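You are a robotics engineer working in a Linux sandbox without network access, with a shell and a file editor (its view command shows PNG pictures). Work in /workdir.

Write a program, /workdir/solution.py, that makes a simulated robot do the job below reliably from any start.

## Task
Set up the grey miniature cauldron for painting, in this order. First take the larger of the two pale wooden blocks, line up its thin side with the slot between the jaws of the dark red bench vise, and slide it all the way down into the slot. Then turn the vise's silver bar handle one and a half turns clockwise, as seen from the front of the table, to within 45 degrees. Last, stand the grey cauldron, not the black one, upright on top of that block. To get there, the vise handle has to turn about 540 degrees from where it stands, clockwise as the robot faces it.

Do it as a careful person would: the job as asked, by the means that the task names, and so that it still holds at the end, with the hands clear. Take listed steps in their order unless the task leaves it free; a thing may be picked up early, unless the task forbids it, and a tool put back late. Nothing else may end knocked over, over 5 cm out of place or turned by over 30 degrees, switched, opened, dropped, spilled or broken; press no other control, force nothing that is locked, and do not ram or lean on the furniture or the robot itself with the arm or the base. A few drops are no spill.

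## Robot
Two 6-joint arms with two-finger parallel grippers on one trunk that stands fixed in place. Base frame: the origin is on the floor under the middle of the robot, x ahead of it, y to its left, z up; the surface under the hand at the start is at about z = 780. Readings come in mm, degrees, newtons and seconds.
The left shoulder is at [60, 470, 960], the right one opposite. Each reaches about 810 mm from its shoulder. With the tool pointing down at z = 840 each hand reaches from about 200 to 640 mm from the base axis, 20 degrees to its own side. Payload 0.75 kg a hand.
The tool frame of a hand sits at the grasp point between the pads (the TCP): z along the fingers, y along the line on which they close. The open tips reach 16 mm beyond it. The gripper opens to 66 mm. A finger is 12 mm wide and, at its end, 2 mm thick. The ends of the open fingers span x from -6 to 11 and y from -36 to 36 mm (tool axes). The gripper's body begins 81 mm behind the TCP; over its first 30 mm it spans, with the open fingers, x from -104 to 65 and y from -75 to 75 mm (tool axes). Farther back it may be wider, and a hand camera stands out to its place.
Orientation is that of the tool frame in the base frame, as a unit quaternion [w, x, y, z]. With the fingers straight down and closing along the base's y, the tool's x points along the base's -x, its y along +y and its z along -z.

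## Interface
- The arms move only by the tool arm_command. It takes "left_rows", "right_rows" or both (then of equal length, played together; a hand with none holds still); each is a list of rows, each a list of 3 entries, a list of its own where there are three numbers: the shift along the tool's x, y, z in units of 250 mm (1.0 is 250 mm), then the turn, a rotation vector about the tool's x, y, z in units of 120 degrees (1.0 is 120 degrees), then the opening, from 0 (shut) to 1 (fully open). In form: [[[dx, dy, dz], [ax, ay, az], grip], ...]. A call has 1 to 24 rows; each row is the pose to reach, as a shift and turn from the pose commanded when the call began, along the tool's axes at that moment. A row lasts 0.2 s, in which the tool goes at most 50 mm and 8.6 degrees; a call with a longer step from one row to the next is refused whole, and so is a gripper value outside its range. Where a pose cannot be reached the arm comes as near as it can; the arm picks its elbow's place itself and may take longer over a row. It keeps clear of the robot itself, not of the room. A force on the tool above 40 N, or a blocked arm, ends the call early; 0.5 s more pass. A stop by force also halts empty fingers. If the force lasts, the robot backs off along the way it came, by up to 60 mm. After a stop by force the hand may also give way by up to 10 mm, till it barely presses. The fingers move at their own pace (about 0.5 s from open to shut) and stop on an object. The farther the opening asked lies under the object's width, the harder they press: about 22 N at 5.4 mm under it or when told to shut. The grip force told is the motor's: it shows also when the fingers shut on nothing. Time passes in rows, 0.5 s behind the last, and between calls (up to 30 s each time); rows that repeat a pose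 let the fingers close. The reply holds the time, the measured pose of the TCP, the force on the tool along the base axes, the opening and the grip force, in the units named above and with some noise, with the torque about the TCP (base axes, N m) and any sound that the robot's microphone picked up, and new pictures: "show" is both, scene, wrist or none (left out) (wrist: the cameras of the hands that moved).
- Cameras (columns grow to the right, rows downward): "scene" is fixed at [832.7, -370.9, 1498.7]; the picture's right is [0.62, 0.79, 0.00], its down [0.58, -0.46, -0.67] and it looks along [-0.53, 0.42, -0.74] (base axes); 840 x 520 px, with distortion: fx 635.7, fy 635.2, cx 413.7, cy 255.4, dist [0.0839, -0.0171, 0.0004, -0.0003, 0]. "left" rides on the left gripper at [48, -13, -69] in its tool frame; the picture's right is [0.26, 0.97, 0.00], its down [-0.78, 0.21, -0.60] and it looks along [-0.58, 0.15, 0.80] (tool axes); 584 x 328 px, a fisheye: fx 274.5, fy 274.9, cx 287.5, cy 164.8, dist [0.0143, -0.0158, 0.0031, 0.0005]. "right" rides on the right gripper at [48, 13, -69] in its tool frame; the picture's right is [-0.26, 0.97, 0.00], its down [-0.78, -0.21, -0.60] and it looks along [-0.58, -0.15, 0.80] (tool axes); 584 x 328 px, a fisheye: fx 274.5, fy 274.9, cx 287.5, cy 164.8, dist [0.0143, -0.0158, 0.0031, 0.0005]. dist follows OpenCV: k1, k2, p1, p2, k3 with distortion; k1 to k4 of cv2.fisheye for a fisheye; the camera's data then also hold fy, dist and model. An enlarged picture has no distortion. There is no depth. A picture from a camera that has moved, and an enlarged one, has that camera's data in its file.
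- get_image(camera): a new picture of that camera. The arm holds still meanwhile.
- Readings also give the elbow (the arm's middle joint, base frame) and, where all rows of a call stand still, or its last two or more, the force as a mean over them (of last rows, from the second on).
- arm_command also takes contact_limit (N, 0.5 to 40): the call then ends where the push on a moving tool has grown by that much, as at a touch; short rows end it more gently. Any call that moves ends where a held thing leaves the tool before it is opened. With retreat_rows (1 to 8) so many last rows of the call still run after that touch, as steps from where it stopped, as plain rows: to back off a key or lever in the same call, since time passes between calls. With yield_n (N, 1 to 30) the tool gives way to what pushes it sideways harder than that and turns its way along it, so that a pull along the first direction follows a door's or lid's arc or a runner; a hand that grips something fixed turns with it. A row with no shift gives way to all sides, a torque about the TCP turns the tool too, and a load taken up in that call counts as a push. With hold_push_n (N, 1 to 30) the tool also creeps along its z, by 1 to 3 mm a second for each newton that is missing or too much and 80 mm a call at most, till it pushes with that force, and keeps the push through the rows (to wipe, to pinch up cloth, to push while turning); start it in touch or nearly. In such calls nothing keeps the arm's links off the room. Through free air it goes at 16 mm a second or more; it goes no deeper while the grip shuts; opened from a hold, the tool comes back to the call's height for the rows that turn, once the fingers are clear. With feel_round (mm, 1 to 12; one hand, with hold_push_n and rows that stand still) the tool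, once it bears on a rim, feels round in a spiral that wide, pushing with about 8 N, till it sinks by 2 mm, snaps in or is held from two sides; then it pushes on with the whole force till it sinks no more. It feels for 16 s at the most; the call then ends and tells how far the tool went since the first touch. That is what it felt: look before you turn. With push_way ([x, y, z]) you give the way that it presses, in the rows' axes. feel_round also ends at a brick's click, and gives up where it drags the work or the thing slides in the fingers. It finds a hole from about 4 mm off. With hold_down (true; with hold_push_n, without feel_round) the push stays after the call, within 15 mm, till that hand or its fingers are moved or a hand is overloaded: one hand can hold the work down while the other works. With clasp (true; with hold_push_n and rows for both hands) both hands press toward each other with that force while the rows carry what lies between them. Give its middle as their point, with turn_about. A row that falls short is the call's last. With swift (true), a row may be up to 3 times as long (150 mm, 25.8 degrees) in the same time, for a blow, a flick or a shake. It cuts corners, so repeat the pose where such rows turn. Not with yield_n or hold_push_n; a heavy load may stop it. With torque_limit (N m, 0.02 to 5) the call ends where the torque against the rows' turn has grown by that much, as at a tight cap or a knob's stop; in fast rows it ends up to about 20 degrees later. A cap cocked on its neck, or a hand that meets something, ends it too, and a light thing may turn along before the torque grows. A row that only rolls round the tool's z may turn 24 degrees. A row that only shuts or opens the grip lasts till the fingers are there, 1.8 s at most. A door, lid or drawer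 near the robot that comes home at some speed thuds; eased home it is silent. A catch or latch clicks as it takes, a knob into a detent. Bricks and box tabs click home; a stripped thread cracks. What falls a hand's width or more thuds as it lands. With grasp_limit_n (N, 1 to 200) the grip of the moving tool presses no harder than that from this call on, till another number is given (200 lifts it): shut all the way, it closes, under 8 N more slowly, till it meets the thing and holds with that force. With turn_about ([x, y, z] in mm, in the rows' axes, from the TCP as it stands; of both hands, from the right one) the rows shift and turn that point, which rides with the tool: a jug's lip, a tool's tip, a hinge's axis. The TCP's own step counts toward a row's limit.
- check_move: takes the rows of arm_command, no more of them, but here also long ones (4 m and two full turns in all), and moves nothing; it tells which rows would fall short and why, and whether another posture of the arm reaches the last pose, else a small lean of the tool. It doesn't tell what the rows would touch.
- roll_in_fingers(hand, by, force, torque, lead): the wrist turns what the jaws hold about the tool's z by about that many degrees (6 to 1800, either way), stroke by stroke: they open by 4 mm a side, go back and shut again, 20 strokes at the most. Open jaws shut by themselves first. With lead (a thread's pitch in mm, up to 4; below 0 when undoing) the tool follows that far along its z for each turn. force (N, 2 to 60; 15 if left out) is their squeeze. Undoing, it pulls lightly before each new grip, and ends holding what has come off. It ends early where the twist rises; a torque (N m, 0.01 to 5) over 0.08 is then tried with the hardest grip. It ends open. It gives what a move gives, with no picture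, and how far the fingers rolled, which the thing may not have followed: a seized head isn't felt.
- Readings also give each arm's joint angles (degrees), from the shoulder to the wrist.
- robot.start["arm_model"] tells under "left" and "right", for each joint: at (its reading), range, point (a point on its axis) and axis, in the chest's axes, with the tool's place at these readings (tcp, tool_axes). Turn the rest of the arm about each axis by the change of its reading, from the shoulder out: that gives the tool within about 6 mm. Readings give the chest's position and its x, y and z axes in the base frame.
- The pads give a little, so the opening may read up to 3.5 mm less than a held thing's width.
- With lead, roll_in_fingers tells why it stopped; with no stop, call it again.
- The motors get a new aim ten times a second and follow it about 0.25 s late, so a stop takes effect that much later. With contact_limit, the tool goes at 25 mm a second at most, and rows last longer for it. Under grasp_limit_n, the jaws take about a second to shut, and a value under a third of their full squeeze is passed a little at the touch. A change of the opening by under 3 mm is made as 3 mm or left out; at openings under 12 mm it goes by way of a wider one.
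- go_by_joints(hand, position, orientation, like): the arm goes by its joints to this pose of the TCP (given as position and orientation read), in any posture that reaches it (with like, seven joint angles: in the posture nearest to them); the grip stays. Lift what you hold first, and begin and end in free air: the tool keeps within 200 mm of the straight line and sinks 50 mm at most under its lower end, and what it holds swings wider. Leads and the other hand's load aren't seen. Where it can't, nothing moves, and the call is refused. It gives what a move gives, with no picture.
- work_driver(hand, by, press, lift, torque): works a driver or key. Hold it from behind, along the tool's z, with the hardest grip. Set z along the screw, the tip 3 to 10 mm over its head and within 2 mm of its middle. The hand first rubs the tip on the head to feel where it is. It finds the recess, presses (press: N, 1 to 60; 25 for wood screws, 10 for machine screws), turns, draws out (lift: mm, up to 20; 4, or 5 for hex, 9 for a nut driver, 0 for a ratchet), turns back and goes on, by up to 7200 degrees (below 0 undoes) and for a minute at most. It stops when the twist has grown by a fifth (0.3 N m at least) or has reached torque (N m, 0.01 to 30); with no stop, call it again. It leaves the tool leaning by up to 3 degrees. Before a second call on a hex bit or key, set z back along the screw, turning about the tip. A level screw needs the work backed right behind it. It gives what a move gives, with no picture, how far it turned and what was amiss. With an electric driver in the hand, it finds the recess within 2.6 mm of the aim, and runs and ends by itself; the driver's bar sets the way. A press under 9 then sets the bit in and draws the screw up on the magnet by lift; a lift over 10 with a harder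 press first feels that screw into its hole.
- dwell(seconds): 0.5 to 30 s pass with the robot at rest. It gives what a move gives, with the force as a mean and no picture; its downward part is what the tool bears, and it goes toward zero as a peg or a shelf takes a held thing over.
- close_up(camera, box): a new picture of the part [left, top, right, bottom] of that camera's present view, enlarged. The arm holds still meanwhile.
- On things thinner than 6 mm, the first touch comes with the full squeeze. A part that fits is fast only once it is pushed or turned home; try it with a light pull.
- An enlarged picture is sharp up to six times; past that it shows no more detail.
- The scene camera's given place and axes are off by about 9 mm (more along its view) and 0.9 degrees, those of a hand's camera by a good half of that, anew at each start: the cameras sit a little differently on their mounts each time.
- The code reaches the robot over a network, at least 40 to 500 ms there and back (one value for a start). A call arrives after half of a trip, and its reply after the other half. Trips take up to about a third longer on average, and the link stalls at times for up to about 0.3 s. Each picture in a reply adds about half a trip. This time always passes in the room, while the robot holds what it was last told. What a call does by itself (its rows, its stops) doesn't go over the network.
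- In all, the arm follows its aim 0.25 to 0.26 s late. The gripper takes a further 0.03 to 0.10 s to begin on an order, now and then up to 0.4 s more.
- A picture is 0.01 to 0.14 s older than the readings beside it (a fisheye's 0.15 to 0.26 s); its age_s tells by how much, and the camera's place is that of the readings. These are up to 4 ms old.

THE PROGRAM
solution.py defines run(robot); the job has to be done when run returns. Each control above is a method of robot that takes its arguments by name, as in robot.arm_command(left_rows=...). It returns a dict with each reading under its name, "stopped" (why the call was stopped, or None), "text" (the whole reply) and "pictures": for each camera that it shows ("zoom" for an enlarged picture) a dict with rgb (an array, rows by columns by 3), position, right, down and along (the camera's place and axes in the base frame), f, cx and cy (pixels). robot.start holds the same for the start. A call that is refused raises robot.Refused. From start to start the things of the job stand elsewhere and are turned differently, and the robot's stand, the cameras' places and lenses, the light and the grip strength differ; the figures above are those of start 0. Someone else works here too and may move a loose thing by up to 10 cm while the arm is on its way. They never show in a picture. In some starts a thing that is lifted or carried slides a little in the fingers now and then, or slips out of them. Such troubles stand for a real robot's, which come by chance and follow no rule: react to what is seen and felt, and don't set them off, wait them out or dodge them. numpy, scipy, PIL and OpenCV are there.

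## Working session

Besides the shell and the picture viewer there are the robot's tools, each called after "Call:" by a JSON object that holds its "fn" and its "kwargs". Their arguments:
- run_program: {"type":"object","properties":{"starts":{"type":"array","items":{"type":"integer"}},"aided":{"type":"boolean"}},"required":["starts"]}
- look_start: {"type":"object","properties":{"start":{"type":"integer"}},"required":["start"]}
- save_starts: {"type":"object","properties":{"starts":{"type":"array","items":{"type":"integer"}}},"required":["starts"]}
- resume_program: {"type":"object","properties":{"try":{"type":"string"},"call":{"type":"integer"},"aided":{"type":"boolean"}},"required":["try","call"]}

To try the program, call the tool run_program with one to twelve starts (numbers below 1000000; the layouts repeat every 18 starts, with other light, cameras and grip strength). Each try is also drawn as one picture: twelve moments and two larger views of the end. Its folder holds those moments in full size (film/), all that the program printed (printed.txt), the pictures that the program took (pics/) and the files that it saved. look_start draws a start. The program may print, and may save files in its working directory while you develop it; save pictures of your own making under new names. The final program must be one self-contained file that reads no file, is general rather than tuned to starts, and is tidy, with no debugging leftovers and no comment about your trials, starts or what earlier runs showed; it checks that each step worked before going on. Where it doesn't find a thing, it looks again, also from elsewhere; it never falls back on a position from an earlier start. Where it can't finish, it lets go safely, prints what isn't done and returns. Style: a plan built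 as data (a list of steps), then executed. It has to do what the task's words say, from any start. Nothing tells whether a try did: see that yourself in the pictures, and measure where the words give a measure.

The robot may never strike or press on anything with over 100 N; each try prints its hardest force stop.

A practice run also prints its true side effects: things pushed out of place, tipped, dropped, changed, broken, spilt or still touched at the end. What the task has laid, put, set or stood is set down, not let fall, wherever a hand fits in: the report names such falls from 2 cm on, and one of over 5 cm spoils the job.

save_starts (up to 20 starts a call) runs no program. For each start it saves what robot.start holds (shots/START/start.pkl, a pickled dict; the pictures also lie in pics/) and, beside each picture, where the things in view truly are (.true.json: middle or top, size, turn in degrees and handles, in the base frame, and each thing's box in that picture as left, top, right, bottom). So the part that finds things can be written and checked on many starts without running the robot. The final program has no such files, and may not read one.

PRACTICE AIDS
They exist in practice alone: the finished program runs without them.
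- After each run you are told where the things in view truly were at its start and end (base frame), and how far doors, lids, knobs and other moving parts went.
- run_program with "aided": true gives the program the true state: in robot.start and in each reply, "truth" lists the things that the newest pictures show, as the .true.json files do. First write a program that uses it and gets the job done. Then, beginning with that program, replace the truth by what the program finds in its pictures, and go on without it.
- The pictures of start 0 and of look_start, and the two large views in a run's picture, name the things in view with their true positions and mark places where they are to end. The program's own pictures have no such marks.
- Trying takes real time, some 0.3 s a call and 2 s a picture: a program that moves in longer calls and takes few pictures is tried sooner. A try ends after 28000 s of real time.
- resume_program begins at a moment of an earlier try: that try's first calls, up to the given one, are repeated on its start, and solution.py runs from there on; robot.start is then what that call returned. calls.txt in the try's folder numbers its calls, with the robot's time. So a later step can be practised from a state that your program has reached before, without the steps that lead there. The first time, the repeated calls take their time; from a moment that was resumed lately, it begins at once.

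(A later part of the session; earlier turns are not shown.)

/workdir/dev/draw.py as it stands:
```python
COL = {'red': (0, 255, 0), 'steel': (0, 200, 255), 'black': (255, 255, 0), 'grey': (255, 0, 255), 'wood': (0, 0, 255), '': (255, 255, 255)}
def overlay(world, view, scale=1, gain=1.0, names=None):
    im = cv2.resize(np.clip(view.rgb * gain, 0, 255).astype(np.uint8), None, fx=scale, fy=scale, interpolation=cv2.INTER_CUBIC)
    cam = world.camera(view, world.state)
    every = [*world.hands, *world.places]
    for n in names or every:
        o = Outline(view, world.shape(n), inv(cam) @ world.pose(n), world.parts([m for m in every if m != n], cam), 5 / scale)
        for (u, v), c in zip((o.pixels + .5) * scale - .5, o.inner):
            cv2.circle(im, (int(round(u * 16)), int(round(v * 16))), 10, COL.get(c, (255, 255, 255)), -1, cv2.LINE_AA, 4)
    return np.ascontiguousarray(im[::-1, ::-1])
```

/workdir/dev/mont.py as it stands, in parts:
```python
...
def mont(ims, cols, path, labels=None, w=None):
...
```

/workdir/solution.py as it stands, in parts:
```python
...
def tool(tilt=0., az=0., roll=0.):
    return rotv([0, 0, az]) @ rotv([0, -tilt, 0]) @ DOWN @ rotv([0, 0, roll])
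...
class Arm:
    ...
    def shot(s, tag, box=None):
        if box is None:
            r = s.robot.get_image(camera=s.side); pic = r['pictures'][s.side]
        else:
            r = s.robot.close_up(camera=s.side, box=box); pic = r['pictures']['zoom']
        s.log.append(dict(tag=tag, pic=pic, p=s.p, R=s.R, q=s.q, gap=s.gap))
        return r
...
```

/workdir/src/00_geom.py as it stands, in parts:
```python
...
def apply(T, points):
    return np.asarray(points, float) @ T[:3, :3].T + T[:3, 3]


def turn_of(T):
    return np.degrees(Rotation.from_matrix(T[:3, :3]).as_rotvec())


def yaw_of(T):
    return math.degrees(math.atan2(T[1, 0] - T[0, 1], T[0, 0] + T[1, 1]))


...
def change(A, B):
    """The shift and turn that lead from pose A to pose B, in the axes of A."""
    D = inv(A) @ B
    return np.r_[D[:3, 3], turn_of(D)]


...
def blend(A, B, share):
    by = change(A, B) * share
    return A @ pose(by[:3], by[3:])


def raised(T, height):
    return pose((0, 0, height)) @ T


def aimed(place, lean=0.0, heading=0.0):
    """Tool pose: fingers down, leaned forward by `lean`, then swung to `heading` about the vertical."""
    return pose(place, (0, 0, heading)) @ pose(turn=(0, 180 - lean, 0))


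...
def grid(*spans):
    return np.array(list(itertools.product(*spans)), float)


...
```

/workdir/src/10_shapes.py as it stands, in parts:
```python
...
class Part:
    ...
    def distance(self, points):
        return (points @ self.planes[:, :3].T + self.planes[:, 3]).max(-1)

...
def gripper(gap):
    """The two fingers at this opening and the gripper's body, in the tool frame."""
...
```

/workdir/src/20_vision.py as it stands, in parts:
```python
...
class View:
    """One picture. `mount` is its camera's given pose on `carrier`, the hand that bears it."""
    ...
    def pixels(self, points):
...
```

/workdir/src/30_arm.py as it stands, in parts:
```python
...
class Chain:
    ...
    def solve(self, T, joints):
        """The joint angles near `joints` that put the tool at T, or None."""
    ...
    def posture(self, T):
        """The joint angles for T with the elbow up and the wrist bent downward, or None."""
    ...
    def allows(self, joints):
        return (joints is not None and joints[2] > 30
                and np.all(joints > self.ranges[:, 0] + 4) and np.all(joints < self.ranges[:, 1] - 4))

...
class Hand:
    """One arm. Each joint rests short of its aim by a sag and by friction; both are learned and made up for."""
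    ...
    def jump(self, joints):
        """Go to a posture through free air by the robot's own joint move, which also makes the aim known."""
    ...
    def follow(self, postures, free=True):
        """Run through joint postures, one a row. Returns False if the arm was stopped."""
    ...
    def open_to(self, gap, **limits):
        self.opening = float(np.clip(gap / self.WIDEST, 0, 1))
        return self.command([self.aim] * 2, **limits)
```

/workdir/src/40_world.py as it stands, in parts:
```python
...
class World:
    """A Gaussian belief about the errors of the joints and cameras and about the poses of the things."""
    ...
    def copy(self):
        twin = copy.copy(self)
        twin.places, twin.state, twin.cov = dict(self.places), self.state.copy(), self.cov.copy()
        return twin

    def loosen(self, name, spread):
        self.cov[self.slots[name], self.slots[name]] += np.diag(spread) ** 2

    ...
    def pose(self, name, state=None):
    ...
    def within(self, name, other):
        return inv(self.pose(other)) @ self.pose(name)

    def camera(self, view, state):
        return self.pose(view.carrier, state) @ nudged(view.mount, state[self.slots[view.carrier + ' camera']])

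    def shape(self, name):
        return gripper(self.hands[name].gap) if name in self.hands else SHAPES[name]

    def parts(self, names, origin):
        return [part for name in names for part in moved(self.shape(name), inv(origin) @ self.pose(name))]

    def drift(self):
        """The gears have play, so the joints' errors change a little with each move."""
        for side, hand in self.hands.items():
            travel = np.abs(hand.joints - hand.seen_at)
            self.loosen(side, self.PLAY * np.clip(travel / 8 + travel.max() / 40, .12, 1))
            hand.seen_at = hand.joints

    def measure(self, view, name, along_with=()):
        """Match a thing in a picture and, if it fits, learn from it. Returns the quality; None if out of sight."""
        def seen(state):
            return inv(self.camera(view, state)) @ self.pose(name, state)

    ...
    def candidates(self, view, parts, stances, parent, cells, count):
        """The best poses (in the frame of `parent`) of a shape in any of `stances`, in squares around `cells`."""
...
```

```bash
cd /workdir; cat > src/50_moves.py <<'E'
# ---------------------------------------------------------------- looking and moving

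class Trouble(Exception):
    """A step can't be finished."""


def skin(parts):
    """Points spread over the surfaces of these parts."""
    return np.vstack([part.points if len(part.points) > 12 else
                      np.vstack([np.linspace(a, b, 7) for a, b in itertools.combinations(part.points, 2)])
                      for part in parts])


def nearest(points, parts, limit):
    for part in parts:
        near = points[np.linalg.norm(points - part.middle, axis=1) < part.radius + max(limit, 0)]
        if len(near):
            limit = min(limit, part.distance(near).min())
    return limit


WRIST = box((-45, 45), (-45, 45), (-240, -111), 'black')


class Cell:
    """The robot at its table: pictures that update the belief, and moves that rely on it."""

    def __init__(self, robot):
        self.robot = robot
        self.hands = {side: Hand(robot, side) for side in ('left', 'right')}
        self.lenses = {side: View(robot.start['pictures'][side], side, hand.read) for side, hand in self.hands.items()}
        self.world = World(self.hands)
        self.held = None

    def picture(self, hand, around=None, size=0.0):
        """A view from a hand's camera; with `around`, an enlargement of `size` mm round that point."""
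        self.world.drift()
        if around is None:
            return View(self.robot.get_image(camera=hand.side)['pictures'][hand.side], hand.side, hand.read)
        lens = self.lenses[hand.side]
        point = apply(inv(self.world.camera(lens, self.world.state)), around)
        limits = np.array(lens.rgb.shape[1::-1])
        half = min(lens.focal * size / np.linalg.norm(point), limits.min() - 2) / 2
        middle = np.clip(lens.pixels(point), half + 1, limits - half - 1)
        reply = self.robot.close_up(camera=hand.side, box=[int(v) for v in np.r_[middle - half, middle + half]])
        return View(reply['pictures']['zoom'], hand.side, hand.read)

    def sees(self, view, name):
        """Measure a thing in a view: True if it is where expected, False if not, None if that can't be seen."""
        quality = self.world.measure(view, name, ('jaw',) if name == 'vise' else ())
        return None if quality is None else bool(quality >= GOOD_MATCH[name])

    def clearance(self, hand, poses, gap=None, without=()):
        """The least distance from the hand and what it holds, at these poses, to the table and the known things."""
        world = self.world
        own = gripper(hand.gap if gap is None else gap) + [WRIST]
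        if self.held and world.places[self.held][0] == hand.side and self.held not in without:
            own += world.parts([self.held], world.pose(hand.side))
        names = [n for n in [*self.hands, *world.places]
                 if n not in (hand.side, *without) and world.places.get(n, ' ')[0] != hand.side]
        things = world.parts(names, np.eye(4))
        points, corners = skin(own), np.vstack([part.points for part in things])
        table = world.pose('vise')[2, 3] if 'vise' in world.places else TABLE
        least = 30.0
        for T in poses:
            placed = apply(T, points)
            least = nearest(placed, things, min(least, placed[:, 2].min() - table))
            least = nearest(apply(inv(T), corners), own, least)
        return least

    def postures(self, hand, stops, step):
        """True joint angles on straight lines through the stops, or by the joints where a line won't do."""
        chain = hand.chain
        path = [hand.joints + self.world.state[self.world.slots[hand.side]]]
        for stop in stops:
            begin = chain.tool(path[-1])
            by = change(begin, stop)
            count = int(max(np.linalg.norm(by[:3]) / step, np.linalg.norm(by[3:]) / 6)) + 1
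            leg = [path[-1]]
            for k in range(count):
                joints = chain.solve(blend(begin, stop, (k + 1) / count), leg[-1])
                if not chain.allows(joints) or joints[4] < 6 or np.abs(joints - leg[-1]).max() > 18:
                    end = chain.posture(stop)
                    if end is None:
                        return None
                    leg = list(np.linspace(leg[0], end, max(count, int(np.abs(end - leg[0]).max() / 6)) + 2))
                    break
                leg.append(joints)
            path += leg[1:]
        return path[1:]

    def move(self, hand, stops, step=8.0, free=True):
        """Go through the stops at `step` mm a row. Returns False if the arm can't or was stopped."""
        path = self.postures(hand, stops, step)
        return path is not None and hand.follow(np.array(path) - self.world.state[self.world.slots[hand.side]], free)

    def settle(self, hand, goal, within=1.5, tries=4):
        for _ in range(tries):
            off = change(self.world.pose(hand.side), goal)
            if np.linalg.norm(off[:3]) <= within and np.linalg.norm(off[3:]) <= 1.5:
                return True
            self.move(hand, [goal])
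        return False

    def route(self, hand, goal):
        """Stops that lead to the goal clear of everything known: straight if possible, else as low as will do."""
        here = self.world.pose(hand.side)
        wanted = min(14, self.clearance(hand, [here]) - 1.5, self.clearance(hand, [goal]) - 1.5)
        low = min(here[2, 3], goal[2, 3])
        best = -np.inf, None
        for height in [None] + [low + extra for extra in (20, 45, 70, 100, 140, 190)]:
            stops = [goal] if height is None else [raised(T, max(0, height - T[2, 3])) for T in (here, goal)] + [goal]
            path = self.postures(hand, stops, 12)
            if path is not None:
                room = self.clearance(hand, map(hand.chain.tool, path))
                if room >= wanted:
                    return stops
                best = max(best, (room, stops), key=lambda option: option[0])
        if best[0] < min(2, wanted):
            raise Trouble('there is no clear way for the arm')
        return best[1]

    def travel(self, hand, goal, within=3.0):
        for _ in range(3):
            if self.move(hand, self.route(hand, goal), 25):
                self.settle(hand, goal, within, 2)
                return
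        raise Trouble('the arm keeps being stopped on its way')


E
cat > src/60_job.py <<'E'
# ---------------------------------------------------------------- the job

def with_tip_at(place, lean, heading=0.0, tip=FINGERTIP):
    return aimed(place, lean, heading) @ pose(-np.asarray(tip))


class Job(Cell):
    def __init__(self, robot):
        super().__init__(robot)
        self.worker = self.watcher = None

    def search(self, view, name, stances, parent, cells, spread):
        best = GOOD_MATCH[name], None
        for T in self.world.candidates(view, SHAPES[name] + (JAW if name == 'vise' else []), stances, parent, cells, 6):
            trial = self.world.copy()
            trial.put(name, T, parent, spread)
            if name == 'vise':
                trial.put('jaw', np.eye(4), 'vise', (.5, .01, .01, .01, .01, .01))
            quality = trial.measure(view, name, ('jaw',) if name == 'vise' else ())
            best = max(best, (quality or 0, trial), key=lambda option: option[0])
        return best

    def find_vise(self):
        for hand in sorted(self.hands.values(), key=lambda h: abs(h.read[1, 3])):
            hand.jump(hand.chain.posture(aimed((350, -130 * hand.chain.hand, 1000), 5)))
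        views = {side: self.picture(hand) for side, hand in self.hands.items()}
        for side, view in views.items():
            self.sees(view, side)
        stances = [pose((0, 0, TABLE + dz), (0, 0, yaw)) for yaw in range(-60, 61, 12) for dz in (-15, 15)]
        cells = grid(np.arange(450, 801, CELL), np.arange(-400, 401, CELL), (0,))
        found = [self.search(view, 'vise', stances, 'base', cells, (25, 25, 15, .3, .3, 12)) for view in views.values()]
        world = max(found, key=lambda option: option[0])[1]
        if world is None:
            raise Trouble('the vise is not to be seen')
        self.world = world
        side = 'right' if world.pose('vise')[1, 3] < 0 else 'left'
        self.worker, self.watcher = self.hands[side], self.hands['left' if side == 'right' else 'right']
        self.views = views

    def find(self, name):
        view = self.picture(self.worker)
        self.sees(view, 'vise')
        cells = grid(np.arange(-325, -99, CELL), np.arange(-200, 201, CELL), (0,))
        if name == 'block':
            stances = [pose((0, 0, 20), (0, 0, yaw)) for yaw in range(-90, 90, 15)]
        else:
            stances = [pose((0, 0, POT_HALF), (0, 0, yaw)) for yaw in range(-90, 90, 30)]
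        quality, world = self.search(view, name, stances, 'vise', cells, LYING)
        if world is None:
            raise Trouble('the %s is not to be seen' % name)
        self.world = world

    def look(self, hand, names, around=None, size=0):
        view = self.picture(hand, around, size)
        return [self.sees(view, name) for name in names]

    def take(self, name, grasp, width):
        hand, world = self.worker, self.world
        self.travel(hand, world.pose(name) @ grasp @ pose((0, 0, -45)))
        self.look(hand, ['vise', name])
        self.move(hand, [world.pose(name) @ grasp @ pose((0, 0, -4))])
        self.look(hand, ['vise', name])
        self.move(hand, [world.pose(name) @ grasp], 4)
        self.settle(hand, world.pose(name) @ grasp)
        hand.open_to(0)
        world.put(name, world.within(name, hand.side), hand.side, (3, 2, 3, 3, 5, 3))
        self.held = name
        self.move(hand, [raised(world.pose(hand.side), 20)])
        self.look(hand, ['vise', name])

    def watch(self):
        hand, vise = self.watcher, self.world.pose('vise')
        side = -hand.chain.hand
        self.travel(hand, vise @ aimed((-75, side * 150, 135), 40, -side * 65), 10)

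    def examine(self, name, also=()):
        self.world.loosen(name, (2, .5, 2, 1, 4, 1))
        self.look(self.worker, [name, 'vise', *also])
        self.look(self.watcher, ['vise', *also, name], apply(self.world.pose('vise'), (-15, 0, 70)), 160)

    def tool_for(self, goal):
        return goal @ inv(self.world.within(self.held, self.worker.side))

    def lay(self, name, goal, parent, heights, also=()):
        hand, world = self.worker, self.world
        self.travel(hand, self.tool_for(world.pose(parent) @ raised(goal, heights[0])))
        self.examine(name, also)
        for height in heights[1:]:
            target = self.tool_for(world.pose(parent) @ raised(goal, height))
            self.move(hand, [target], 4, free=height > 0)
            if height > 0:
                self.settle(hand, target, 1.0)
            self.examine(name, also)
        world.put(name, world.within(name, parent), parent, (2, 2, 1, 2, 2, 3))
        self.held = None
        hand.open_to(hand.gap + 13)
        self.move(hand, [world.pose(hand.side) @ pose((0, 0, -50))])
        hand.open_to(66)
        self.look(self.watcher, ['vise', *also, name], apply(world.pose('vise'), (-15, 0, 70)), 160)


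def run(robot):
    job = Job(robot)
    job.find_vise()
    job.watch()
    vise = job.world.pose('vise')
    job.travel(job.worker, vise @ aimed((-290, -30, 205), 0), 10)
    job.find('block')
    job.find('cauldron')
    job.world.put('handle', pose(HUB), 'vise', (.5, .01, .01, 10, .01, .01))
    job.take('block', with_tip_at((5, 0, 10), 50), 40)
    job.lay('block', pose((2, 0, 50)), 'vise', (50, 37, 0))
    side = job.worker.chain.hand
    job.take('cauldron', with_tip_at((0, 0, RIM_HEIGHT), 47, -35 * side, (2.7, 0, 8.5)), RIM_WIDTH)
    job.lay('cauldron', pose((3.9 * -1 * -1, 0, 44), (0, 0, 60 * side)), 'block', (20, 4, 0), ('block',))
E
cat > dev/hook.py <<'E'


# ================================================================ development hooks
import pickle, time
np.set_printoptions(linewidth=200, suppress=True, precision=1)
DEV = dict(n=0, truth={}, job=None, clock=0, last=None, log=[], calls=0)
TRUE = {'block': 'wooden block', 'cauldron': 'miniature cauldron', 'handle': 'vise handle', 'jaw': 'vise jaw'}
class Spy:
    def __init__(s, robot):
        s._r = robot; s.start = robot.start; s.Refused = robot.Refused; s.take(robot.start)
    def take(s, r):
        if 'truth' in r and r['truth']: DEV['truth'] = {t['name']: t for t in r['truth']}
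        if 'clock' in r: DEV['clock'] = r['clock']
    def __getattr__(s, k):
        f = getattr(s._r, k)
        def g(**kw):
            r = f(**kw); s.take(r); DEV['calls'] += 1
            DEV['log'].append((k, kw, r))
            lines = [l for l in r['text'].split('\n') if not l.startswith(('left_', 'right_', 'clock', 'chest', 'truth'))]
            if k not in ('get_image', 'close_up') and (r['stopped'] or lines): print('   !!', DEV['calls'], k, r['stopped'], ' | '.join(lines)[:400])
            return r
        return g
def flush():
    if DEV['last']:
        view, n, notes = DEV['last']; DEV['last'] = None
        im = overlay(DEV['job'].world, view, 1, 1.15)
        cv2.putText(im, '%d %s' % (n, ' '.join(notes))[:70], (4, 14), 0, .45, (0, 255, 255), 1, cv2.LINE_AA)
        cv2.imwrite('v%03d.jpg' % n, im[..., ::-1])
def hook(cls, name):
    def deco(f):
        old = getattr(cls, name)
        setattr(cls, name, lambda s, *a, **k: f(old, s, *a, **k))
    return deco
@hook(Cell, '__init__')
def _(old, s, *a):
    DEV['job'] = s; old(s, *a)
@hook(Cell, 'picture')
def _(old, s, *a, **k):
    flush(); v = old(s, *a, **k); DEV['n'] += 1; DEV['last'] = (v, DEV['n'], [])
    print('  pic', DEV['n'], v.carrier, 'call', DEV['calls'], 't', DEV['clock']); return v
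@hook(World, 'measure')
def _(old, s, view, name, *a):
    before = inv(s.camera(view, s.state)) @ s.pose(name); t = time.time()
    q = old(s, view, name, *a)
    by = change(before, inv(s.camera(view, s.state)) @ s.pose(name))
    text = '     %-8s %s by %s' % (name, 'None' if q is None else '%.2f' % q, by)
    if name == 'vise': text += ' at %s %.1f' % (s.pose(name)[:3, 3], yaw_of(s.pose(name)))
    elif name in TRUE and 'vise' in s.places:
        T = s.within(name, 'vise'); text += ' at %s %s' % (T[:3, 3], turn_of(T))
        tr, vs = DEV['truth'].get(TRUE[name]), DEV['truth'].get('vise jaws')
        if vs: DEV['vise'] = np.array(vs['top']) - [0, 0, 30]
        if tr and 'vise' in DEV:
            text += ' true %s' % (tr['now'] if 'now' in tr else '%s yaw %s tilt %s' % (np.array(tr['centre']) - DEV['vise'], tr['yaw'] + 90, tr['tilt']))
    print(text)
    if DEV['last'] and q is not None and s is DEV['job'].world: DEV['last'][2].append('%s %.2f' % (name[:5], q))
    return q
@hook(Hand, 'follow')
def _(old, s, postures, *a, **k):
    flush(); ok = old(s, postures, *a, **k)
    want, got = s.chain.tool(postures[-1]), s.chain.tool(s.joints)
    r = DEV['log'][-1][2]
    print('  move', s.side[0], len(postures), 'to', want[:3, 3], 'off', got[:3, 3] - want[:3, 3], 'q', s.joints.round(0), 'F', r[s.side + '_ft_force'], 'gap', s.gap, '' if ok else 'STOPPED')
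    return ok
@hook(Hand, 'open_to')
def _(old, s, gap, *a, **k):
    flush(); ok = old(s, gap, *a, **k); r = DEV['log'][-1][2]
    print('  grip', s.side[0], gap, '->', s.gap, r[s.side + '_finger_force'], 'F', r[s.side + '_ft_force']); return ok
_run = run
def run(robot):
    t = time.time()
    try: _run(Spy(robot))
    finally:
        flush(); pickle.dump((robot.start, DEV['log']), open('log.pkl', 'wb'))
        print('END', DEV['clock'], 'cpu', round(time.process_time(), 1))
E
cat > build.sh <<'E'
#!/bin/bash
# usage: build.sh [dev]
cd /workdir
if [ "$1" = dev ]; then cat src/[0-8]*.py dev/draw.py $2 dev/hook.py > solution.py; else cat src/[0-8]*.py > solution.py; fi
python3 -c "compile(open('solution.py').read(),'solution.py','exec')" && wc -l solution.py
E
chmod +x build.sh; ./build.sh dev
cat > dev/show.py <<'E'
import sys, glob, cv2, numpy as np
sys.path.insert(0,'dev'); from mont import mont
run=sys.argv[1]; fs=sorted(glob.glob(f'runs/{run}/v*.jpg'))
if len(sys.argv)>2:
    want=eval('['+sys.argv[2]+']'); fs=[f for f in fs if int(f[-7:-4]) in want]
ims=[cv2.imread(f)[...,::-1] for f in fs]
ims=[cv2.copyMakeBorder(cv2.resize(i,(int(i.shape[1]*400/i.shape[0]),400),interpolation=cv2.INTER_AREA),0,0,0,184,0) if i.shape[0]>500 and i.shape[1]<600 and len(ims)>6 else i for i in ims]
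mont(ims,3 if len(ims)>4 else 2,sys.argv[3] if len(sys.argv)>3 else 'pics/a.png',None,584 if len(ims)>4 else 876)
E
```

```text
970 solution.py
```

Call:
{"fn": "run_program", "kwargs": {"starts": [0], "aided": true}}

```text
start 0: the program ran to its end; ended at 77 s after 56 calls; force stops 0; side effects: cauldron grey tipped; cauldron grey was dropped, not set down; picture: runs/008_start0/film.png
truly, at the start (base frame, mm): wooden block middle [410.0, -50.0, 800.0], turned -90.0 degrees; vise jaws top [631.0, -80.0, 810.0], turned -90.0 degrees; vise handle middle [531.0, -80.0, 824.0], turned to 0.0 degrees (shut -1440.0, open 3720.0); miniature cauldron middle [410.0, -170.0, 804.0], turned -90.0 degrees; grey cauldron bail middle [428.0, -170.0, 813.0], turned to -115.0 degrees (shut -115.0, open 115.0); blank card tag middle [525.0, -265.0, 780.0], turned -87.0 degrees; rubber stamp middle [600.0, -250.0, 818.0], turned -85.0 degrees; craft stick middle [559.0, -198.0, 781.0], turned 2.0 degrees; craft stick middle [555.0, -182.0, 781.0], turned 1.0 degrees; craft stick middle [559.0, -166.0, 781.0], turned -1.0 degrees; craft stick middle [555.0, -150.0, 781.0], turned -2.0 degrees; ink pad middle [595.0, -410.0, 788.0], turned -90.0 degrees; vise jaw middle [605.0, -80.0, 824.0], slid to 0.0 (shut 31.0, open -12.0); wooden disc middle [538.0, 180.0, 785.0], turned -90.0 degrees; sanding disc middle [736.0, -280.0, 860.0], turned to 0.0 degrees (shut 0.0, open 360.0); short dowel middle [600.0, 112.0, 784.0], turned 2.0 degrees
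truly, at the end (base frame, mm): wooden block middle [633.0, -79.0, 830.0], turned -90.0 degrees; vise jaws top [631.0, -80.0, 810.0], turned -90.0 degrees; vise handle middle [531.0, -80.0, 824.0], turned to 0.0 degrees (shut -1440.0, open 3720.0); miniature cauldron middle [735.0, 3.0, 805.0], turned -36.0 degrees; vise jaw middle [605.0, -80.0, 824.0], slid to 0.0 (shut 31.0, open -12.0); short dowel middle [606.0, 92.0, 784.0], turned -1.0 degrees; short dowel middle [600.0, 112.0, 784.0], turned 2.0 degrees; short dowel middle [612.0, 72.0, 784.0], turned -4.0 degrees; wooden disc middle [538.0, 180.0, 785.0], turned -90.0 degrees; craft stick middle [555.0, -150.0, 781.0], turned -2.0 degrees; craft stick middle [559.0, -166.0, 781.0], turned -1.0 degrees; craft stick middle [555.0, -182.0, 781.0], turned 1.0 degrees; craft stick middle [559.0, -198.0, 781.0], turned 2.0 degrees; rubber stamp middle [600.0, -250.0, 818.0], turned -85.0 degrees; bamboo skewer middle [725.0, 136.0, 784.0], turned 1.0 degrees; grey cauldron bail middle [745.0, 20.0, 806.0], turned to -115.0 degrees (shut -115.0, open 115.0)
truly, parts that move: vise handle turns from -1440 (shut) to 3720 (open) degrees: 0 at the start, 0 to 0 on the way, 0 at the end; grey cauldron bail turns from -115 (shut) to 115 (open) degrees: -115 at the start, -115 to -107.6 on the way, -115 at the end; vise jaw slides from 31 (shut) to -12 (open) mm: 0 at the start, 0 to 0 on the way, 0 at the end; sanding disc turns from 0 (shut) to 360 (open) degrees: 0 at the start, 0 to 0 on the way, 0 at the end; turntable plate turns from 0 (shut) to 360 (open) degrees: -0 at the start, -0 to -0 on the way, -0 at the end
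39.1 -83.4 906.3] off [ 0.5 -0.4  0.6] q [ 36.  49.  55. -18.  33.  16.] F [-9.8, -6.4, 2.5] gap 56.7 
  pic 20 right call 48 t 69.2
     cauldron 0.24 by [0. 0. 0. 0. 0. 0.] at [  6.9   0.8 101.9] [ 0.2 -0.3 60.1] true [ 11.   1. 107.] yaw 18.0 tilt 13
     vise     0.36 by [ 0.4  0.4  0.4  0.1 -0.  -0. ] at [634.7 -72.2 777.3] 0.6
     block    0.19 by [0. 0. 0. 0. 0. 0.] at [ 2.8  1.2 53.3] [ 0.  -0.2  0.3] true [ 2.  1. 50.] yaw 0.0 tilt 0
  pic 21 left call 49 t 69.2
     vise     0.46 by [ 0.1  0.1  0.  -0.  -0.   0. ] at [634.6 -72.2 777.3] 0.6
     block    0.24 by [0. 0. 0. 0. 0. 0.] at [ 2.8  1.2 53.3] [ 0.  -0.2  0.3] true [ 2.  1. 50.] yaw 0.0 tilt 0
     cauldron 0.14 by [0. 0. 0. 0. 0. 0.] at [  6.6   0.7 101.4] [ 0.1 -0.2 60.1] true [ 11.   1. 107.] yaw 18.0 tilt 13
   !! 50 arm_command None right joints allow a turn about the tool's z of: [160.0, -190.0]
  move r 2 to [639.5 -83.2 902.8] off [-0.5  0.1  1.1] q [ 37.  49.  55. -18.  33.  16.] F [3.3, 0.9, 4.6] gap 56.7 
  pic 22 right call 51 t 71.7
     cauldron 0.26 by [0. 0. 0. 0. 0. 0.] at [ 6.   1.2 98.4] [-0.3 -0.1 60.5] true [ 10.   2. 104.] yaw 18.0 tilt 14
     vise     0.26 by [0. 0. 0. 0. 0. 0.] at [634.6 -72.2 777.3] 0.6
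     block    0.20 by [0. 0. 0. 0. 0. 0.] at [ 2.8  1.2 53.3] [ 0.  -0.2  0.3] true [ 2.  1. 50.] yaw 0.0 tilt 0
  pic 23 left call 52 t 71.7
     vise     0.46 by [ 0.  0. -0. -0. -0. -0.] at [634.6 -72.1 777.3] 0.6
     block    0.23 by [0. 0. 0. 0. 0. 0.] at [ 2.8  1.2 53.3] [ 0.  -0.2  0.3] true [ 2.  1. 50.] yaw 0.0 tilt 0
     cauldron 0.22 by [0. 0. 0. 0. 0. 0.] at [ 6.   1.2 98.4] [-0.3 -0.1 60.5] true [ 10.   2. 103.] yaw 18.0 tilt 14
   !! 53 arm_command None right joints allow a turn about the tool's z of: [160.0, -190.0]
  grip r 69.7 -> 65.9 0.0 F [5.5, 4.4, 4.6]
   !! 54 arm_command None right joints allow a turn about the tool's z of: [150.0, -190.0]
  move r 7 to [605.1 -98.4 935.5] off [ 0.7 -0.5  1.2] q [ 37.  38.  68. -20.  31.  19.] F [19.8, 15.0, -1.3] gap 65.9 
   !! 55 arm_command None right joints allow a turn about the tool's z of: [150.0, -190.0]
  grip r 66 -> 65.9 0.2 F [18.3, 13.8, -2.8]
  pic 24 left call 56 t 77.2
     vise     0.47 by [ 0.  0.  0. -0. -0.  0.] at [634.6 -72.1 777.2] 0.6
     block    0.24 by [0. 0. 0. 0. 0. 0.] at [ 2.8  1.2 53.3] [ 0.  -0.2  0.3] true [ 2.  1. 50.] yaw 0.0 tilt 0
     cauldron 0.07 by [0. 0. 0. 0. 0. 0.] at [ 6.   1.2 98.4] [-0.3 -0.1 60.5] true [104.  83.  25.] yaw 54.0 tilt 40
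END 77.2 cpu 16.9
```

```bash
cd /workdir; grep -v "joints allow" runs/008_start0/printed.txt | cut -c1-175; python3 dev/show.py 008_start0 "*range(1,13)"; python3 dev/show.py 008_start0 "*range(13,25)" pics/b.png
```

```text
  pic 1 left call 3 t 2.6
  pic 2 right call 4 t 2.6
     left     0.75 by [ 3.5  2.5 -2.6 -0.4 -0.1  0.4]
     right    0.83 by [-1.3  0.5  3.2 -0.1  0.1  0.2]
     vise     None by [0. 0. 0. 0. 0. 0.] at [ 712.5 -160.   795. ] 60.0
     vise     None by [0. 0. 0. 0. 0. 0.] at [ 677.5 -207.5  765. ] -60.0
     vise     None by [0. 0. 0. 0. 0. 0.] at [ 717.5 -132.5  795. ] 48.0
     vise     None by [0. 0. 0. 0. 0. 0.] at [ 722.5 -197.5  795. ] 36.0
     vise     None by [0. 0. 0. 0. 0. 0.] at [ 715. -220.  765.] 48.0
     vise     None by [0. 0. 0. 0. 0. 0.] at [ 705.  -212.5  765. ] -48.0
     vise     0.35 by [-16.7   1.9   8.7  -1.4  -0.3   5.1] at [631.1 -65.3 772.6] 3.8
     vise     0.22 by [0. 0. 0. 0. 0. 0.] at [637.5 -62.5 765. ] 12.0
     vise     0.12 by [0. 0. 0. 0. 0. 0.] at [597.5 -70.  795. ] 0.0
     vise     0.10 by [0. 0. 0. 0. 0. 0.] at [595.  -82.5 795. ] 36.0
     vise     0.19 by [0. 0. 0. 0. 0. 0.] at [692.5 -67.5 765. ] 0.0
     vise     0.19 by [0. 0. 0. 0. 0. 0.] at [605. -65. 795.] 12.0
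  move l 12 to [546.2  79.4 907.5] off [ 1.5  1.2 -2.4] q [ 33.  37.  74.  29.  37. -47.] F [-17.1, 10.4, 1.8] gap 65.9 
  move r 2 to [ 343.6 -118.5  978.6] off [ 0.8 -1.2 -0.1] q [51. 20. 79. -1. 82. 46.] F [-9.7, -13.4, -5.5] gap 65.9 
  pic 3 right call 7 t 11.6
     vise     0.39 by [-1.3  1.8  2.5 -0.5  0.5  0.5] at [633.3 -62.5 776.4] 3.7
     block    0.29 by [0. 0. 0. 0. 0. 0.] at [-105.  -95.   20.] [ 0. -0. 75.] true [-221.   30.   20.] yaw 0.0 tilt 0
     block    0.33 by [-0.8 -3.9  0.1 -0.   0.1  0.1] at [-108.7  -94.2   20. ] [  0.    0.  -89.9] true [-221.   30.   20.] yaw 0.0 tilt 0
     block    0.67 by [ 2.   2.1 -0.8 -0.2 -0.1  0.1] at [-221.    29.5   20. ] [-0.1  0.   0.1] true [-221.   30.   20.] yaw 0.0 tilt 0
     block    0.47 by [  4.1  -1.9  -1.   -0.2  -0.1 -11.7] at [-221.2   29.1   20. ] [-0.   0.   3.4] true [-221.   30.   20.] yaw 0.0 tilt 0
     block    0.30 by [0. 0. 0. 0. 0. 0.] at [-107.5  -75.    20. ] [  0.   0. -90.] true [-221.   30.   20.] yaw 0.0 tilt 0
     block    0.26 by [0. 0. 0. 0. 0. 0.] at [-107.5  -75.    20. ] [ 0. -0. 60.] true [-221.   30.   20.] yaw 0.0 tilt 0
  pic 4 right call 8 t 11.6
     vise     0.41 by [-0.2  0.   0.2 -0.1  0.   0. ] at [633.3 -61.5 776.6] 3.6
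     cauldron 0.58 by [-1.  -0.4 -0.2 -0.1 -0.1  1.8] at [-221.1  -90.4   24. ] [-0.  -0.1  1.8] true [-221.  -90.   24.] yaw 0.0 tilt 0
     cauldron 0.60 by [-1.1  0.1 -0.4 -0.2 -0.1  1.9] at [-221.2  -90.5   24. ] [-0.1 -0.  31.9] true [-221.  -90.   24.] yaw 0.0 tilt 0
     cauldron 0.17 by [0. 0. 0. 0. 0. 0.] at [-102.5   17.5   24. ] [ -0.  -0. -90.] true [-221.  -90.   24.] yaw 0.0 tilt 0
     cauldron 0.18 by [0. 0. 0. 0. 0. 0.] at [-102.5   17.5   24. ] [0. 0. 0.] true [-221.  -90.   24.] yaw 0.0 tilt 0
     cauldron 0.15 by [0. 0. 0. 0. 0. 0.] at [-120.    42.5   24. ] [ -0.  -0. -90.] true [-221.  -90.   24.] yaw 0.0 tilt 0
     cauldron 0.19 by [0. 0. 0. 0. 0. 0.] at [-117.5   45.    24. ] [-0.  0. 60.] true [-221.  -90.   24.] yaw 0.0 tilt 0
  move r 9 to [374.5 -50.6 854.3] off [-0.2  2.7  0.8] q [ 69.  34.  97. -70.  50. 113.] F [0.2, -4.4, 4.1] gap 65.9 
  pic 5 right call 10 t 18.7
     vise     0.46 by [  4.9 -13.1   3.5  -2.8  -0.1  -1.4] at [636.3 -75.9 777.6] 0.5
     block    0.73 by [ 0.5  0.4  0.5 -0.3 -0.  -0.1] at [-221.2   29.7   20.2] [-0.1 -0.1  0. ] true [-221.   30.   20.] yaw 0.0 tilt 0
  move r 6 to [411.3 -53.  829.5] off [-1.  -1.2 -2.1] q [ 65.  40.  91. -70.  50. 108.] F [-7.0, -12.7, 4.1] gap 65.9 
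  pic 6 right call 12 t 21.2
     vise     0.52 by [-0.1 -0.6  0.2 -0.   0.  -0.1] at [636.4 -78.4 777.5] -0.1
     block    0.57 by [-0.2  0.3  0.1 -0.  -0.  -0.1] at [-221.    29.8   20.2] [-0.1 -0.1 -0.1] true [-221.   30.   20.] yaw 0.0 tilt 0
  move r 2 to [414.3 -53.  827.2] off [-0.4  1.2 -0.4] q [ 65.  41.  90. -70.  51. 108.] F [-6.8, -13.7, 4.1] gap 65.9 
  grip r 0 -> 38.9 21.9 F [-3.0, -4.9, 3.2]
  move r 3 to [413.9 -52.2 846.5] off [0.9 0.6 3.6] q [ 65.  38.  90. -68.  52. 106.] F [1.1, 1.2, -9.1] gap 38.9 
  pic 7 right call 16 t 25.7
     vise     0.65 by [-0.2  0.3 -0.6 -0.   0.1  0.1] at [636.7 -77.4 777.9] -0.0
     block    0.75 by [-0.   0.3  0.3  0.   0.3 -0.2] at [-219.8   30.9   44.4] [ 0.4 -0.2 -0.6] true [-220.   31.   44.] yaw 0.0 tilt 1
  move r 19 to [633.1 -84.5 901.8] off [-0.8  0.6 -4.9] q [ 43.  55.  46. -46.  50.  59.] F [5.6, 6.5, 3.5] gap 38.9 
  move r 1 to [633.1 -84.5 901.8] off [-0.5 -0.8 -2.5] q [ 43.  55.  46. -47.  50.  59.] F [6.2, 6.5, -6.7] gap 38.9 
  pic 8 right call 19 t 32.9
     block    0.65 by [ 0.   0.  -2.   0.3  0.1 -0.1] at [ 1.4 -0.9 95.4] [-0.   0.3  0. ] true [ 1. -2. 96.] yaw 0.0 tilt 0
     vise     0.56 by [-0.5  0.7  0.5 -0.   0.   0.2] at [636.7 -77.1 777.9] 0.0
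  pic 9 left call 20 t 32.9
     vise     0.44 by [-1.4 -2.3  8.2 -1.3  0.1  0.9] at [634.2 -73.5 777.9] 0.4
     block    0.39 by [-0.5 -0.7  0.4  0.4 -0.3  0.4] at [ 1.5 -2.  95.3] [0.3 0.1 0.3] true [ 1. -2. 96.] yaw 0.0 tilt 0
  move r 3 to [633.2 -83.1 891.1] off [-1.1 -1.7 -1.3] q [ 43.  56.  46. -47.  50.  60.] F [-18.0, -18.1, 2.8] gap 38.9 
  move r 1 to [633.2 -83.1 891.1] off [ 0.   0.8 -0.2] q [ 44.  57.  45. -47.  50.  60.] F [-18.9, -19.9, 1.2] gap 38.9 
  pic 10 right call 23 t 36.7
     block    0.57 by [ 0.  -0.  -0.5 -0.   0.1 -0.1] at [ 2.1  0.8 86.3] [-0.  -0.1 -0.2] true [ 1.  1. 87.] yaw 0.0 tilt 0
     vise     0.60 by [-0.1 -0.2  0.2  0.   0.   0. ] at [634.8 -73.  778.9] 0.5
  pic 11 left call 24 t 36.7
     vise     0.42 by [ 0.3  0.2  0.1 -0.1 -0.   0.1] at [634.7 -72.7 778.7] 0.5
     block    0.38 by [-0.1 -0.2  0.   0.  -0.1  0.3] at [ 2.   0.8 86.2] [-0.  -0.2  0. ] true [ 1.  1. 87.] yaw 0.0 tilt 0
  move r 10 to [633.7 -83.1 855.1] off [1.1 1.4 3.2] q [ 43.  59.  46. -50.  47.  64.] F [2.4, 3.7, 5.7] gap 38.9 
  pic 12 right call 26 t 40.4
     block    0.41 by [ 0.  -0.1  0.1 -0.  -0.   0. ] at [ 3.3  1.3 53.3] [ 0.1 -0.3  0.3] true [ 3.  2. 54.] yaw 0.0 tilt 0
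     vise     0.28 by [0. 0. 0. 0. 0. 0.] at [634.9 -72.5 778.7] 0.5
  pic 13 left call 27 t 40.4
     vise     0.43 by [-0.   0.1 -0.1 -0.   0.   0. ] at [634.9 -72.4 778.7] 0.5
     block    0.40 by [-0.5 -0.2 -0.  -0.   0.1  0. ] at [ 2.8  1.2 53.3] [ 0.  -0.2  0.3] true [ 3.  1. 53.] yaw 0.0 tilt 0
  grip r 51.9 -> 52.1 0.1 F [0.0, -0.1, 2.2]
  move r 7 to [596.3 -82.9 886.2] off [2.5 0.5 4.4] q [ 46.  49.  59. -54.  47.  70.] F [18.4, 17.9, -5.8] gap 52.1 
  grip r 66 -> 65.9 0.0 F [12.5, 11.7, -5.9]
  pic 14 left call 31 t 46.3
     vise     0.45 by [ 0.   0.1  0.1 -0.1  0.   0. ] at [634.8 -72.2 778.6] 0.5
     block    0.16 by [0. 0. 0. 0. 0. 0.] at [ 2.8  1.2 53.3] [ 0.  -0.2  0.3] true [ 2.  1. 50.] yaw 0.0 tilt 0
  move r 10 to [ 381.4 -170.8  869.2] off [2.1 4.1 8.9] q [ 61.  18. 118. -73.  46. 114.] F [7.4, 10.1, -6.2] gap 65.9 
  move r 2 to [ 381.4 -170.8  869.2] off [ 0.1  0.6 -0.8] q [ 61.  19. 119. -73.  46. 114.] F [-1.0, 0.5, 3.5] gap 65.9 
  pic 15 right call 34 t 51.2
     vise     0.46 by [-0.3  0.3 -0.6  0.1  0.1 -0. ] at [634.7 -72.3 778.6] 0.5
     cauldron 0.44 by [ 0.8 -0.8 -2.3  0.4  0.  -0.1] at [-221.3  -90.3   22.7] [ 0.1  0.2 32. ] true [-221.  -90.   24.] yaw 0.0 tilt 0
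  move r 6 to [ 412.6 -172.2  839. ] off [-1.1 -0.6 -1.3] q [ 57.  26. 116. -79.  42. 118.] F [-8.6, -7.7, 5.8] gap 65.9 
  pic 16 right call 36 t 53.6
     vise     0.29 by [0. 0. 0. 0. 0. 0.] at [634.9 -72.3 777.1] 0.6
     cauldron 0.27 by [0. 0. 0. 0. 0. 0.] at [-221.3  -90.3   22.7] [ 0.1  0.2 32. ] true [-219.  -89.   25.] yaw -5.0 tilt 6
  move r 2 to [ 415.5 -172.3  836.3] off [ 0.7 -0.4 -0.6] q [ 56.  26. 116. -79.  42. 118.] F [-8.4, -7.8, 5.7] gap 65.9 
  grip r 0 -> 57.2 22.3 F [-5.2, -5.7, 4.4]
  move r 3 to [ 416.8 -172.4  855.7] off [0.6 0.2 1.7] q [ 56.  23. 115. -76.  43. 114.] F [0.1, -0.3, -9.0] gap 57.2 
  pic 17 right call 40 t 58.8
     vise     0.39 by [ 0.1 -0.1  0.4  0.  -0.  -0. ] at [634.9 -72.3 777.2] 0.6
     cauldron 0.26 by [0. 0. 0. 0. 0. 0.] at [-220.7  -89.8   44.1] [ 0.5 -0.1 31.7] true [-216.  -90.   47.] yaw -9.0 tilt 11
  move r 13 to [638.5 -81.8 922.9] off [-1.4 -0.6 -6.1] q [ 37.  48.  53. -16.  36.  14.] F [-20.9, -16.0, -1.4] gap 56.7 
  move r 1 to [638.5 -81.8 922.9] off [-0.9  0.  -5. ] q [ 37.  48.  53. -16.  35.  14.] F [-1.4, -1.7, -8.0] gap 56.7 
  move r 1 to [638.4 -81.9 922.9] off [ 0.7  0.8 -1.3] q [ 37.  48.  53. -17.  35.  15.] F [8.4, 5.2, -5.8] gap 56.7 
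  pic 18 right call 44 t 65.2
     cauldron 0.28 by [0. 0. 0. 0. 0. 0.] at [  7.1   1.8 115.9] [-0.3 -0.3 60.3] true [ 10.   4. 123.] yaw 18.0 tilt 13
     vise     0.34 by [ 0.7 -2.5 -0.7 -0.3 -0.1 -0.1] at [634.7 -72.4 777.3] 0.6
     block    None by [0. 0. 0. 0. 0. 0.] at [ 2.8  1.2 53.3] [ 0.  -0.2  0.3] true [ 2.  1. 50.] yaw 0.0 tilt 0
  pic 19 left call 45 t 65.2
     vise     0.47 by [-0.2  0.1 -0.3 -0.   0.  -0. ] at [634.6 -72.3 777.3] 0.6
     block    0.21 by [0. 0. 0. 0. 0. 0.] at [ 2.8  1.2 53.3] [ 0.  -0.2  0.3] true [ 2.  1. 50.] yaw 0.0 tilt 0
     cauldron 0.17 by [0. 0. 0. 0. 0. 0.] at [  6.5   3.6 116.6] [ 0.  -0.4 60.4] true [ 10.   4. 123.] yaw 18.0 tilt 13
  move r 4 to [639.1 -83.4 906.3] off [-0.3 -0.1  2. ] q [ 36.  48.  55. -18.  33.  16.] F [4.4, 3.3, 5.8] gap 56.7 
  move r 1 to [639.1 -83.4 906.3] off [ 0.5 -0.4  0.6] q [ 36.  49.  55. -18.  33.  16.] F [-9.8, -6.4, 2.5] gap 56.7 
  pic 20 right call 48 t 69.2
     cauldron 0.24 by [0. 0. 0. 0. 0. 0.] at [  6.9   0.8 101.9] [ 0.2 -0.3 60.1] true [ 11.   1. 107.] yaw 18.0 tilt 13
     vise     0.36 by [ 0.4  0.4  0.4  0.1 -0.  -0. ] at [634.7 -72.2 777.3] 0.6
     block    0.19 by [0. 0. 0. 0. 0. 0.] at [ 2.8  1.2 53.3] [ 0.  -0.2  0.3] true [ 2.  1. 50.] yaw 0.0 tilt 0
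  pic 21 left call 49 t 69.2
     vise     0.46 by [ 0.1  0.1  0.  -0.  -0.   0. ] at [634.6 -72.2 777.3] 0.6
     block    0.24 by [0. 0. 0. 0. 0. 0.] at [ 2.8  1.2 53.3] [ 0.  -0.2  0.3] true [ 2.  1. 50.] yaw 0.0 tilt 0
     cauldron 0.14 by [0. 0. 0. 0. 0. 0.] at [  6.6   0.7 101.4] [ 0.1 -0.2 60.1] true [ 11.   1. 107.] yaw 18.0 tilt 13
  move r 2 to [639.5 -83.2 902.8] off [-0.5  0.1  1.1] q [ 37.  49.  55. -18.  33.  16.] F [3.3, 0.9, 4.6] gap 56.7 
  pic 22 right call 51 t 71.7
     cauldron 0.26 by [0. 0. 0. 0. 0. 0.] at [ 6.   1.2 98.4] [-0.3 -0.1 60.5] true [ 10.   2. 104.] yaw 18.0 tilt 14
     vise     0.26 by [0. 0. 0. 0. 0. 0.] at [634.6 -72.2 777.3] 0.6
     block    0.20 by [0. 0. 0. 0. 0. 0.] at [ 2.8  1.2 53.3] [ 0.  -0.2  0.3] true [ 2.  1. 50.] yaw 0.0 tilt 0
  pic 23 left call 52 t 71.7
     vise     0.46 by [ 0.  0. -0. -0. -0. -0.] at [634.6 -72.1 777.3] 0.6
     block    0.23 by [0. 0. 0. 0. 0. 0.] at [ 2.8  1.2 53.3] [ 0.  -0.2  0.3] true [ 2.  1. 50.] yaw 0.0 tilt 0
     cauldron 0.22 by [0. 0. 0. 0. 0. 0.] at [ 6.   1.2 98.4] [-0.3 -0.1 60.5] true [ 10.   2. 103.] yaw 18.0 tilt 14
  grip r 69.7 -> 65.9 0.0 F [5.5, 4.4, 4.6]
  move r 7 to [605.1 -98.4 935.5] off [ 0.7 -0.5  1.2] q [ 37.  38.  68. -20.  31.  19.] F [19.8, 15.0, -1.3] gap 65.9 
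  grip r 66 -> 65.9 0.2 F [18.3, 13.8, -2.8]
  pic 24 left call 56 t 77.2
     vise     0.47 by [ 0.  0.  0. -0. -0.  0.] at [634.6 -72.1 777.2] 0.6
     block    0.24 by [0. 0. 0. 0. 0. 0.] at [ 2.8  1.2 53.3] [ 0.  -0.2  0.3] true [ 2.  1. 50.] yaw 0.0 tilt 0
     cauldron 0.07 by [0. 0. 0. 0. 0. 0.] at [ 6.   1.2 98.4] [-0.3 -0.1 60.5] true [104.  83.  25.] yaw 54.0 tilt 40
END 77.2 cpu 16.9
```

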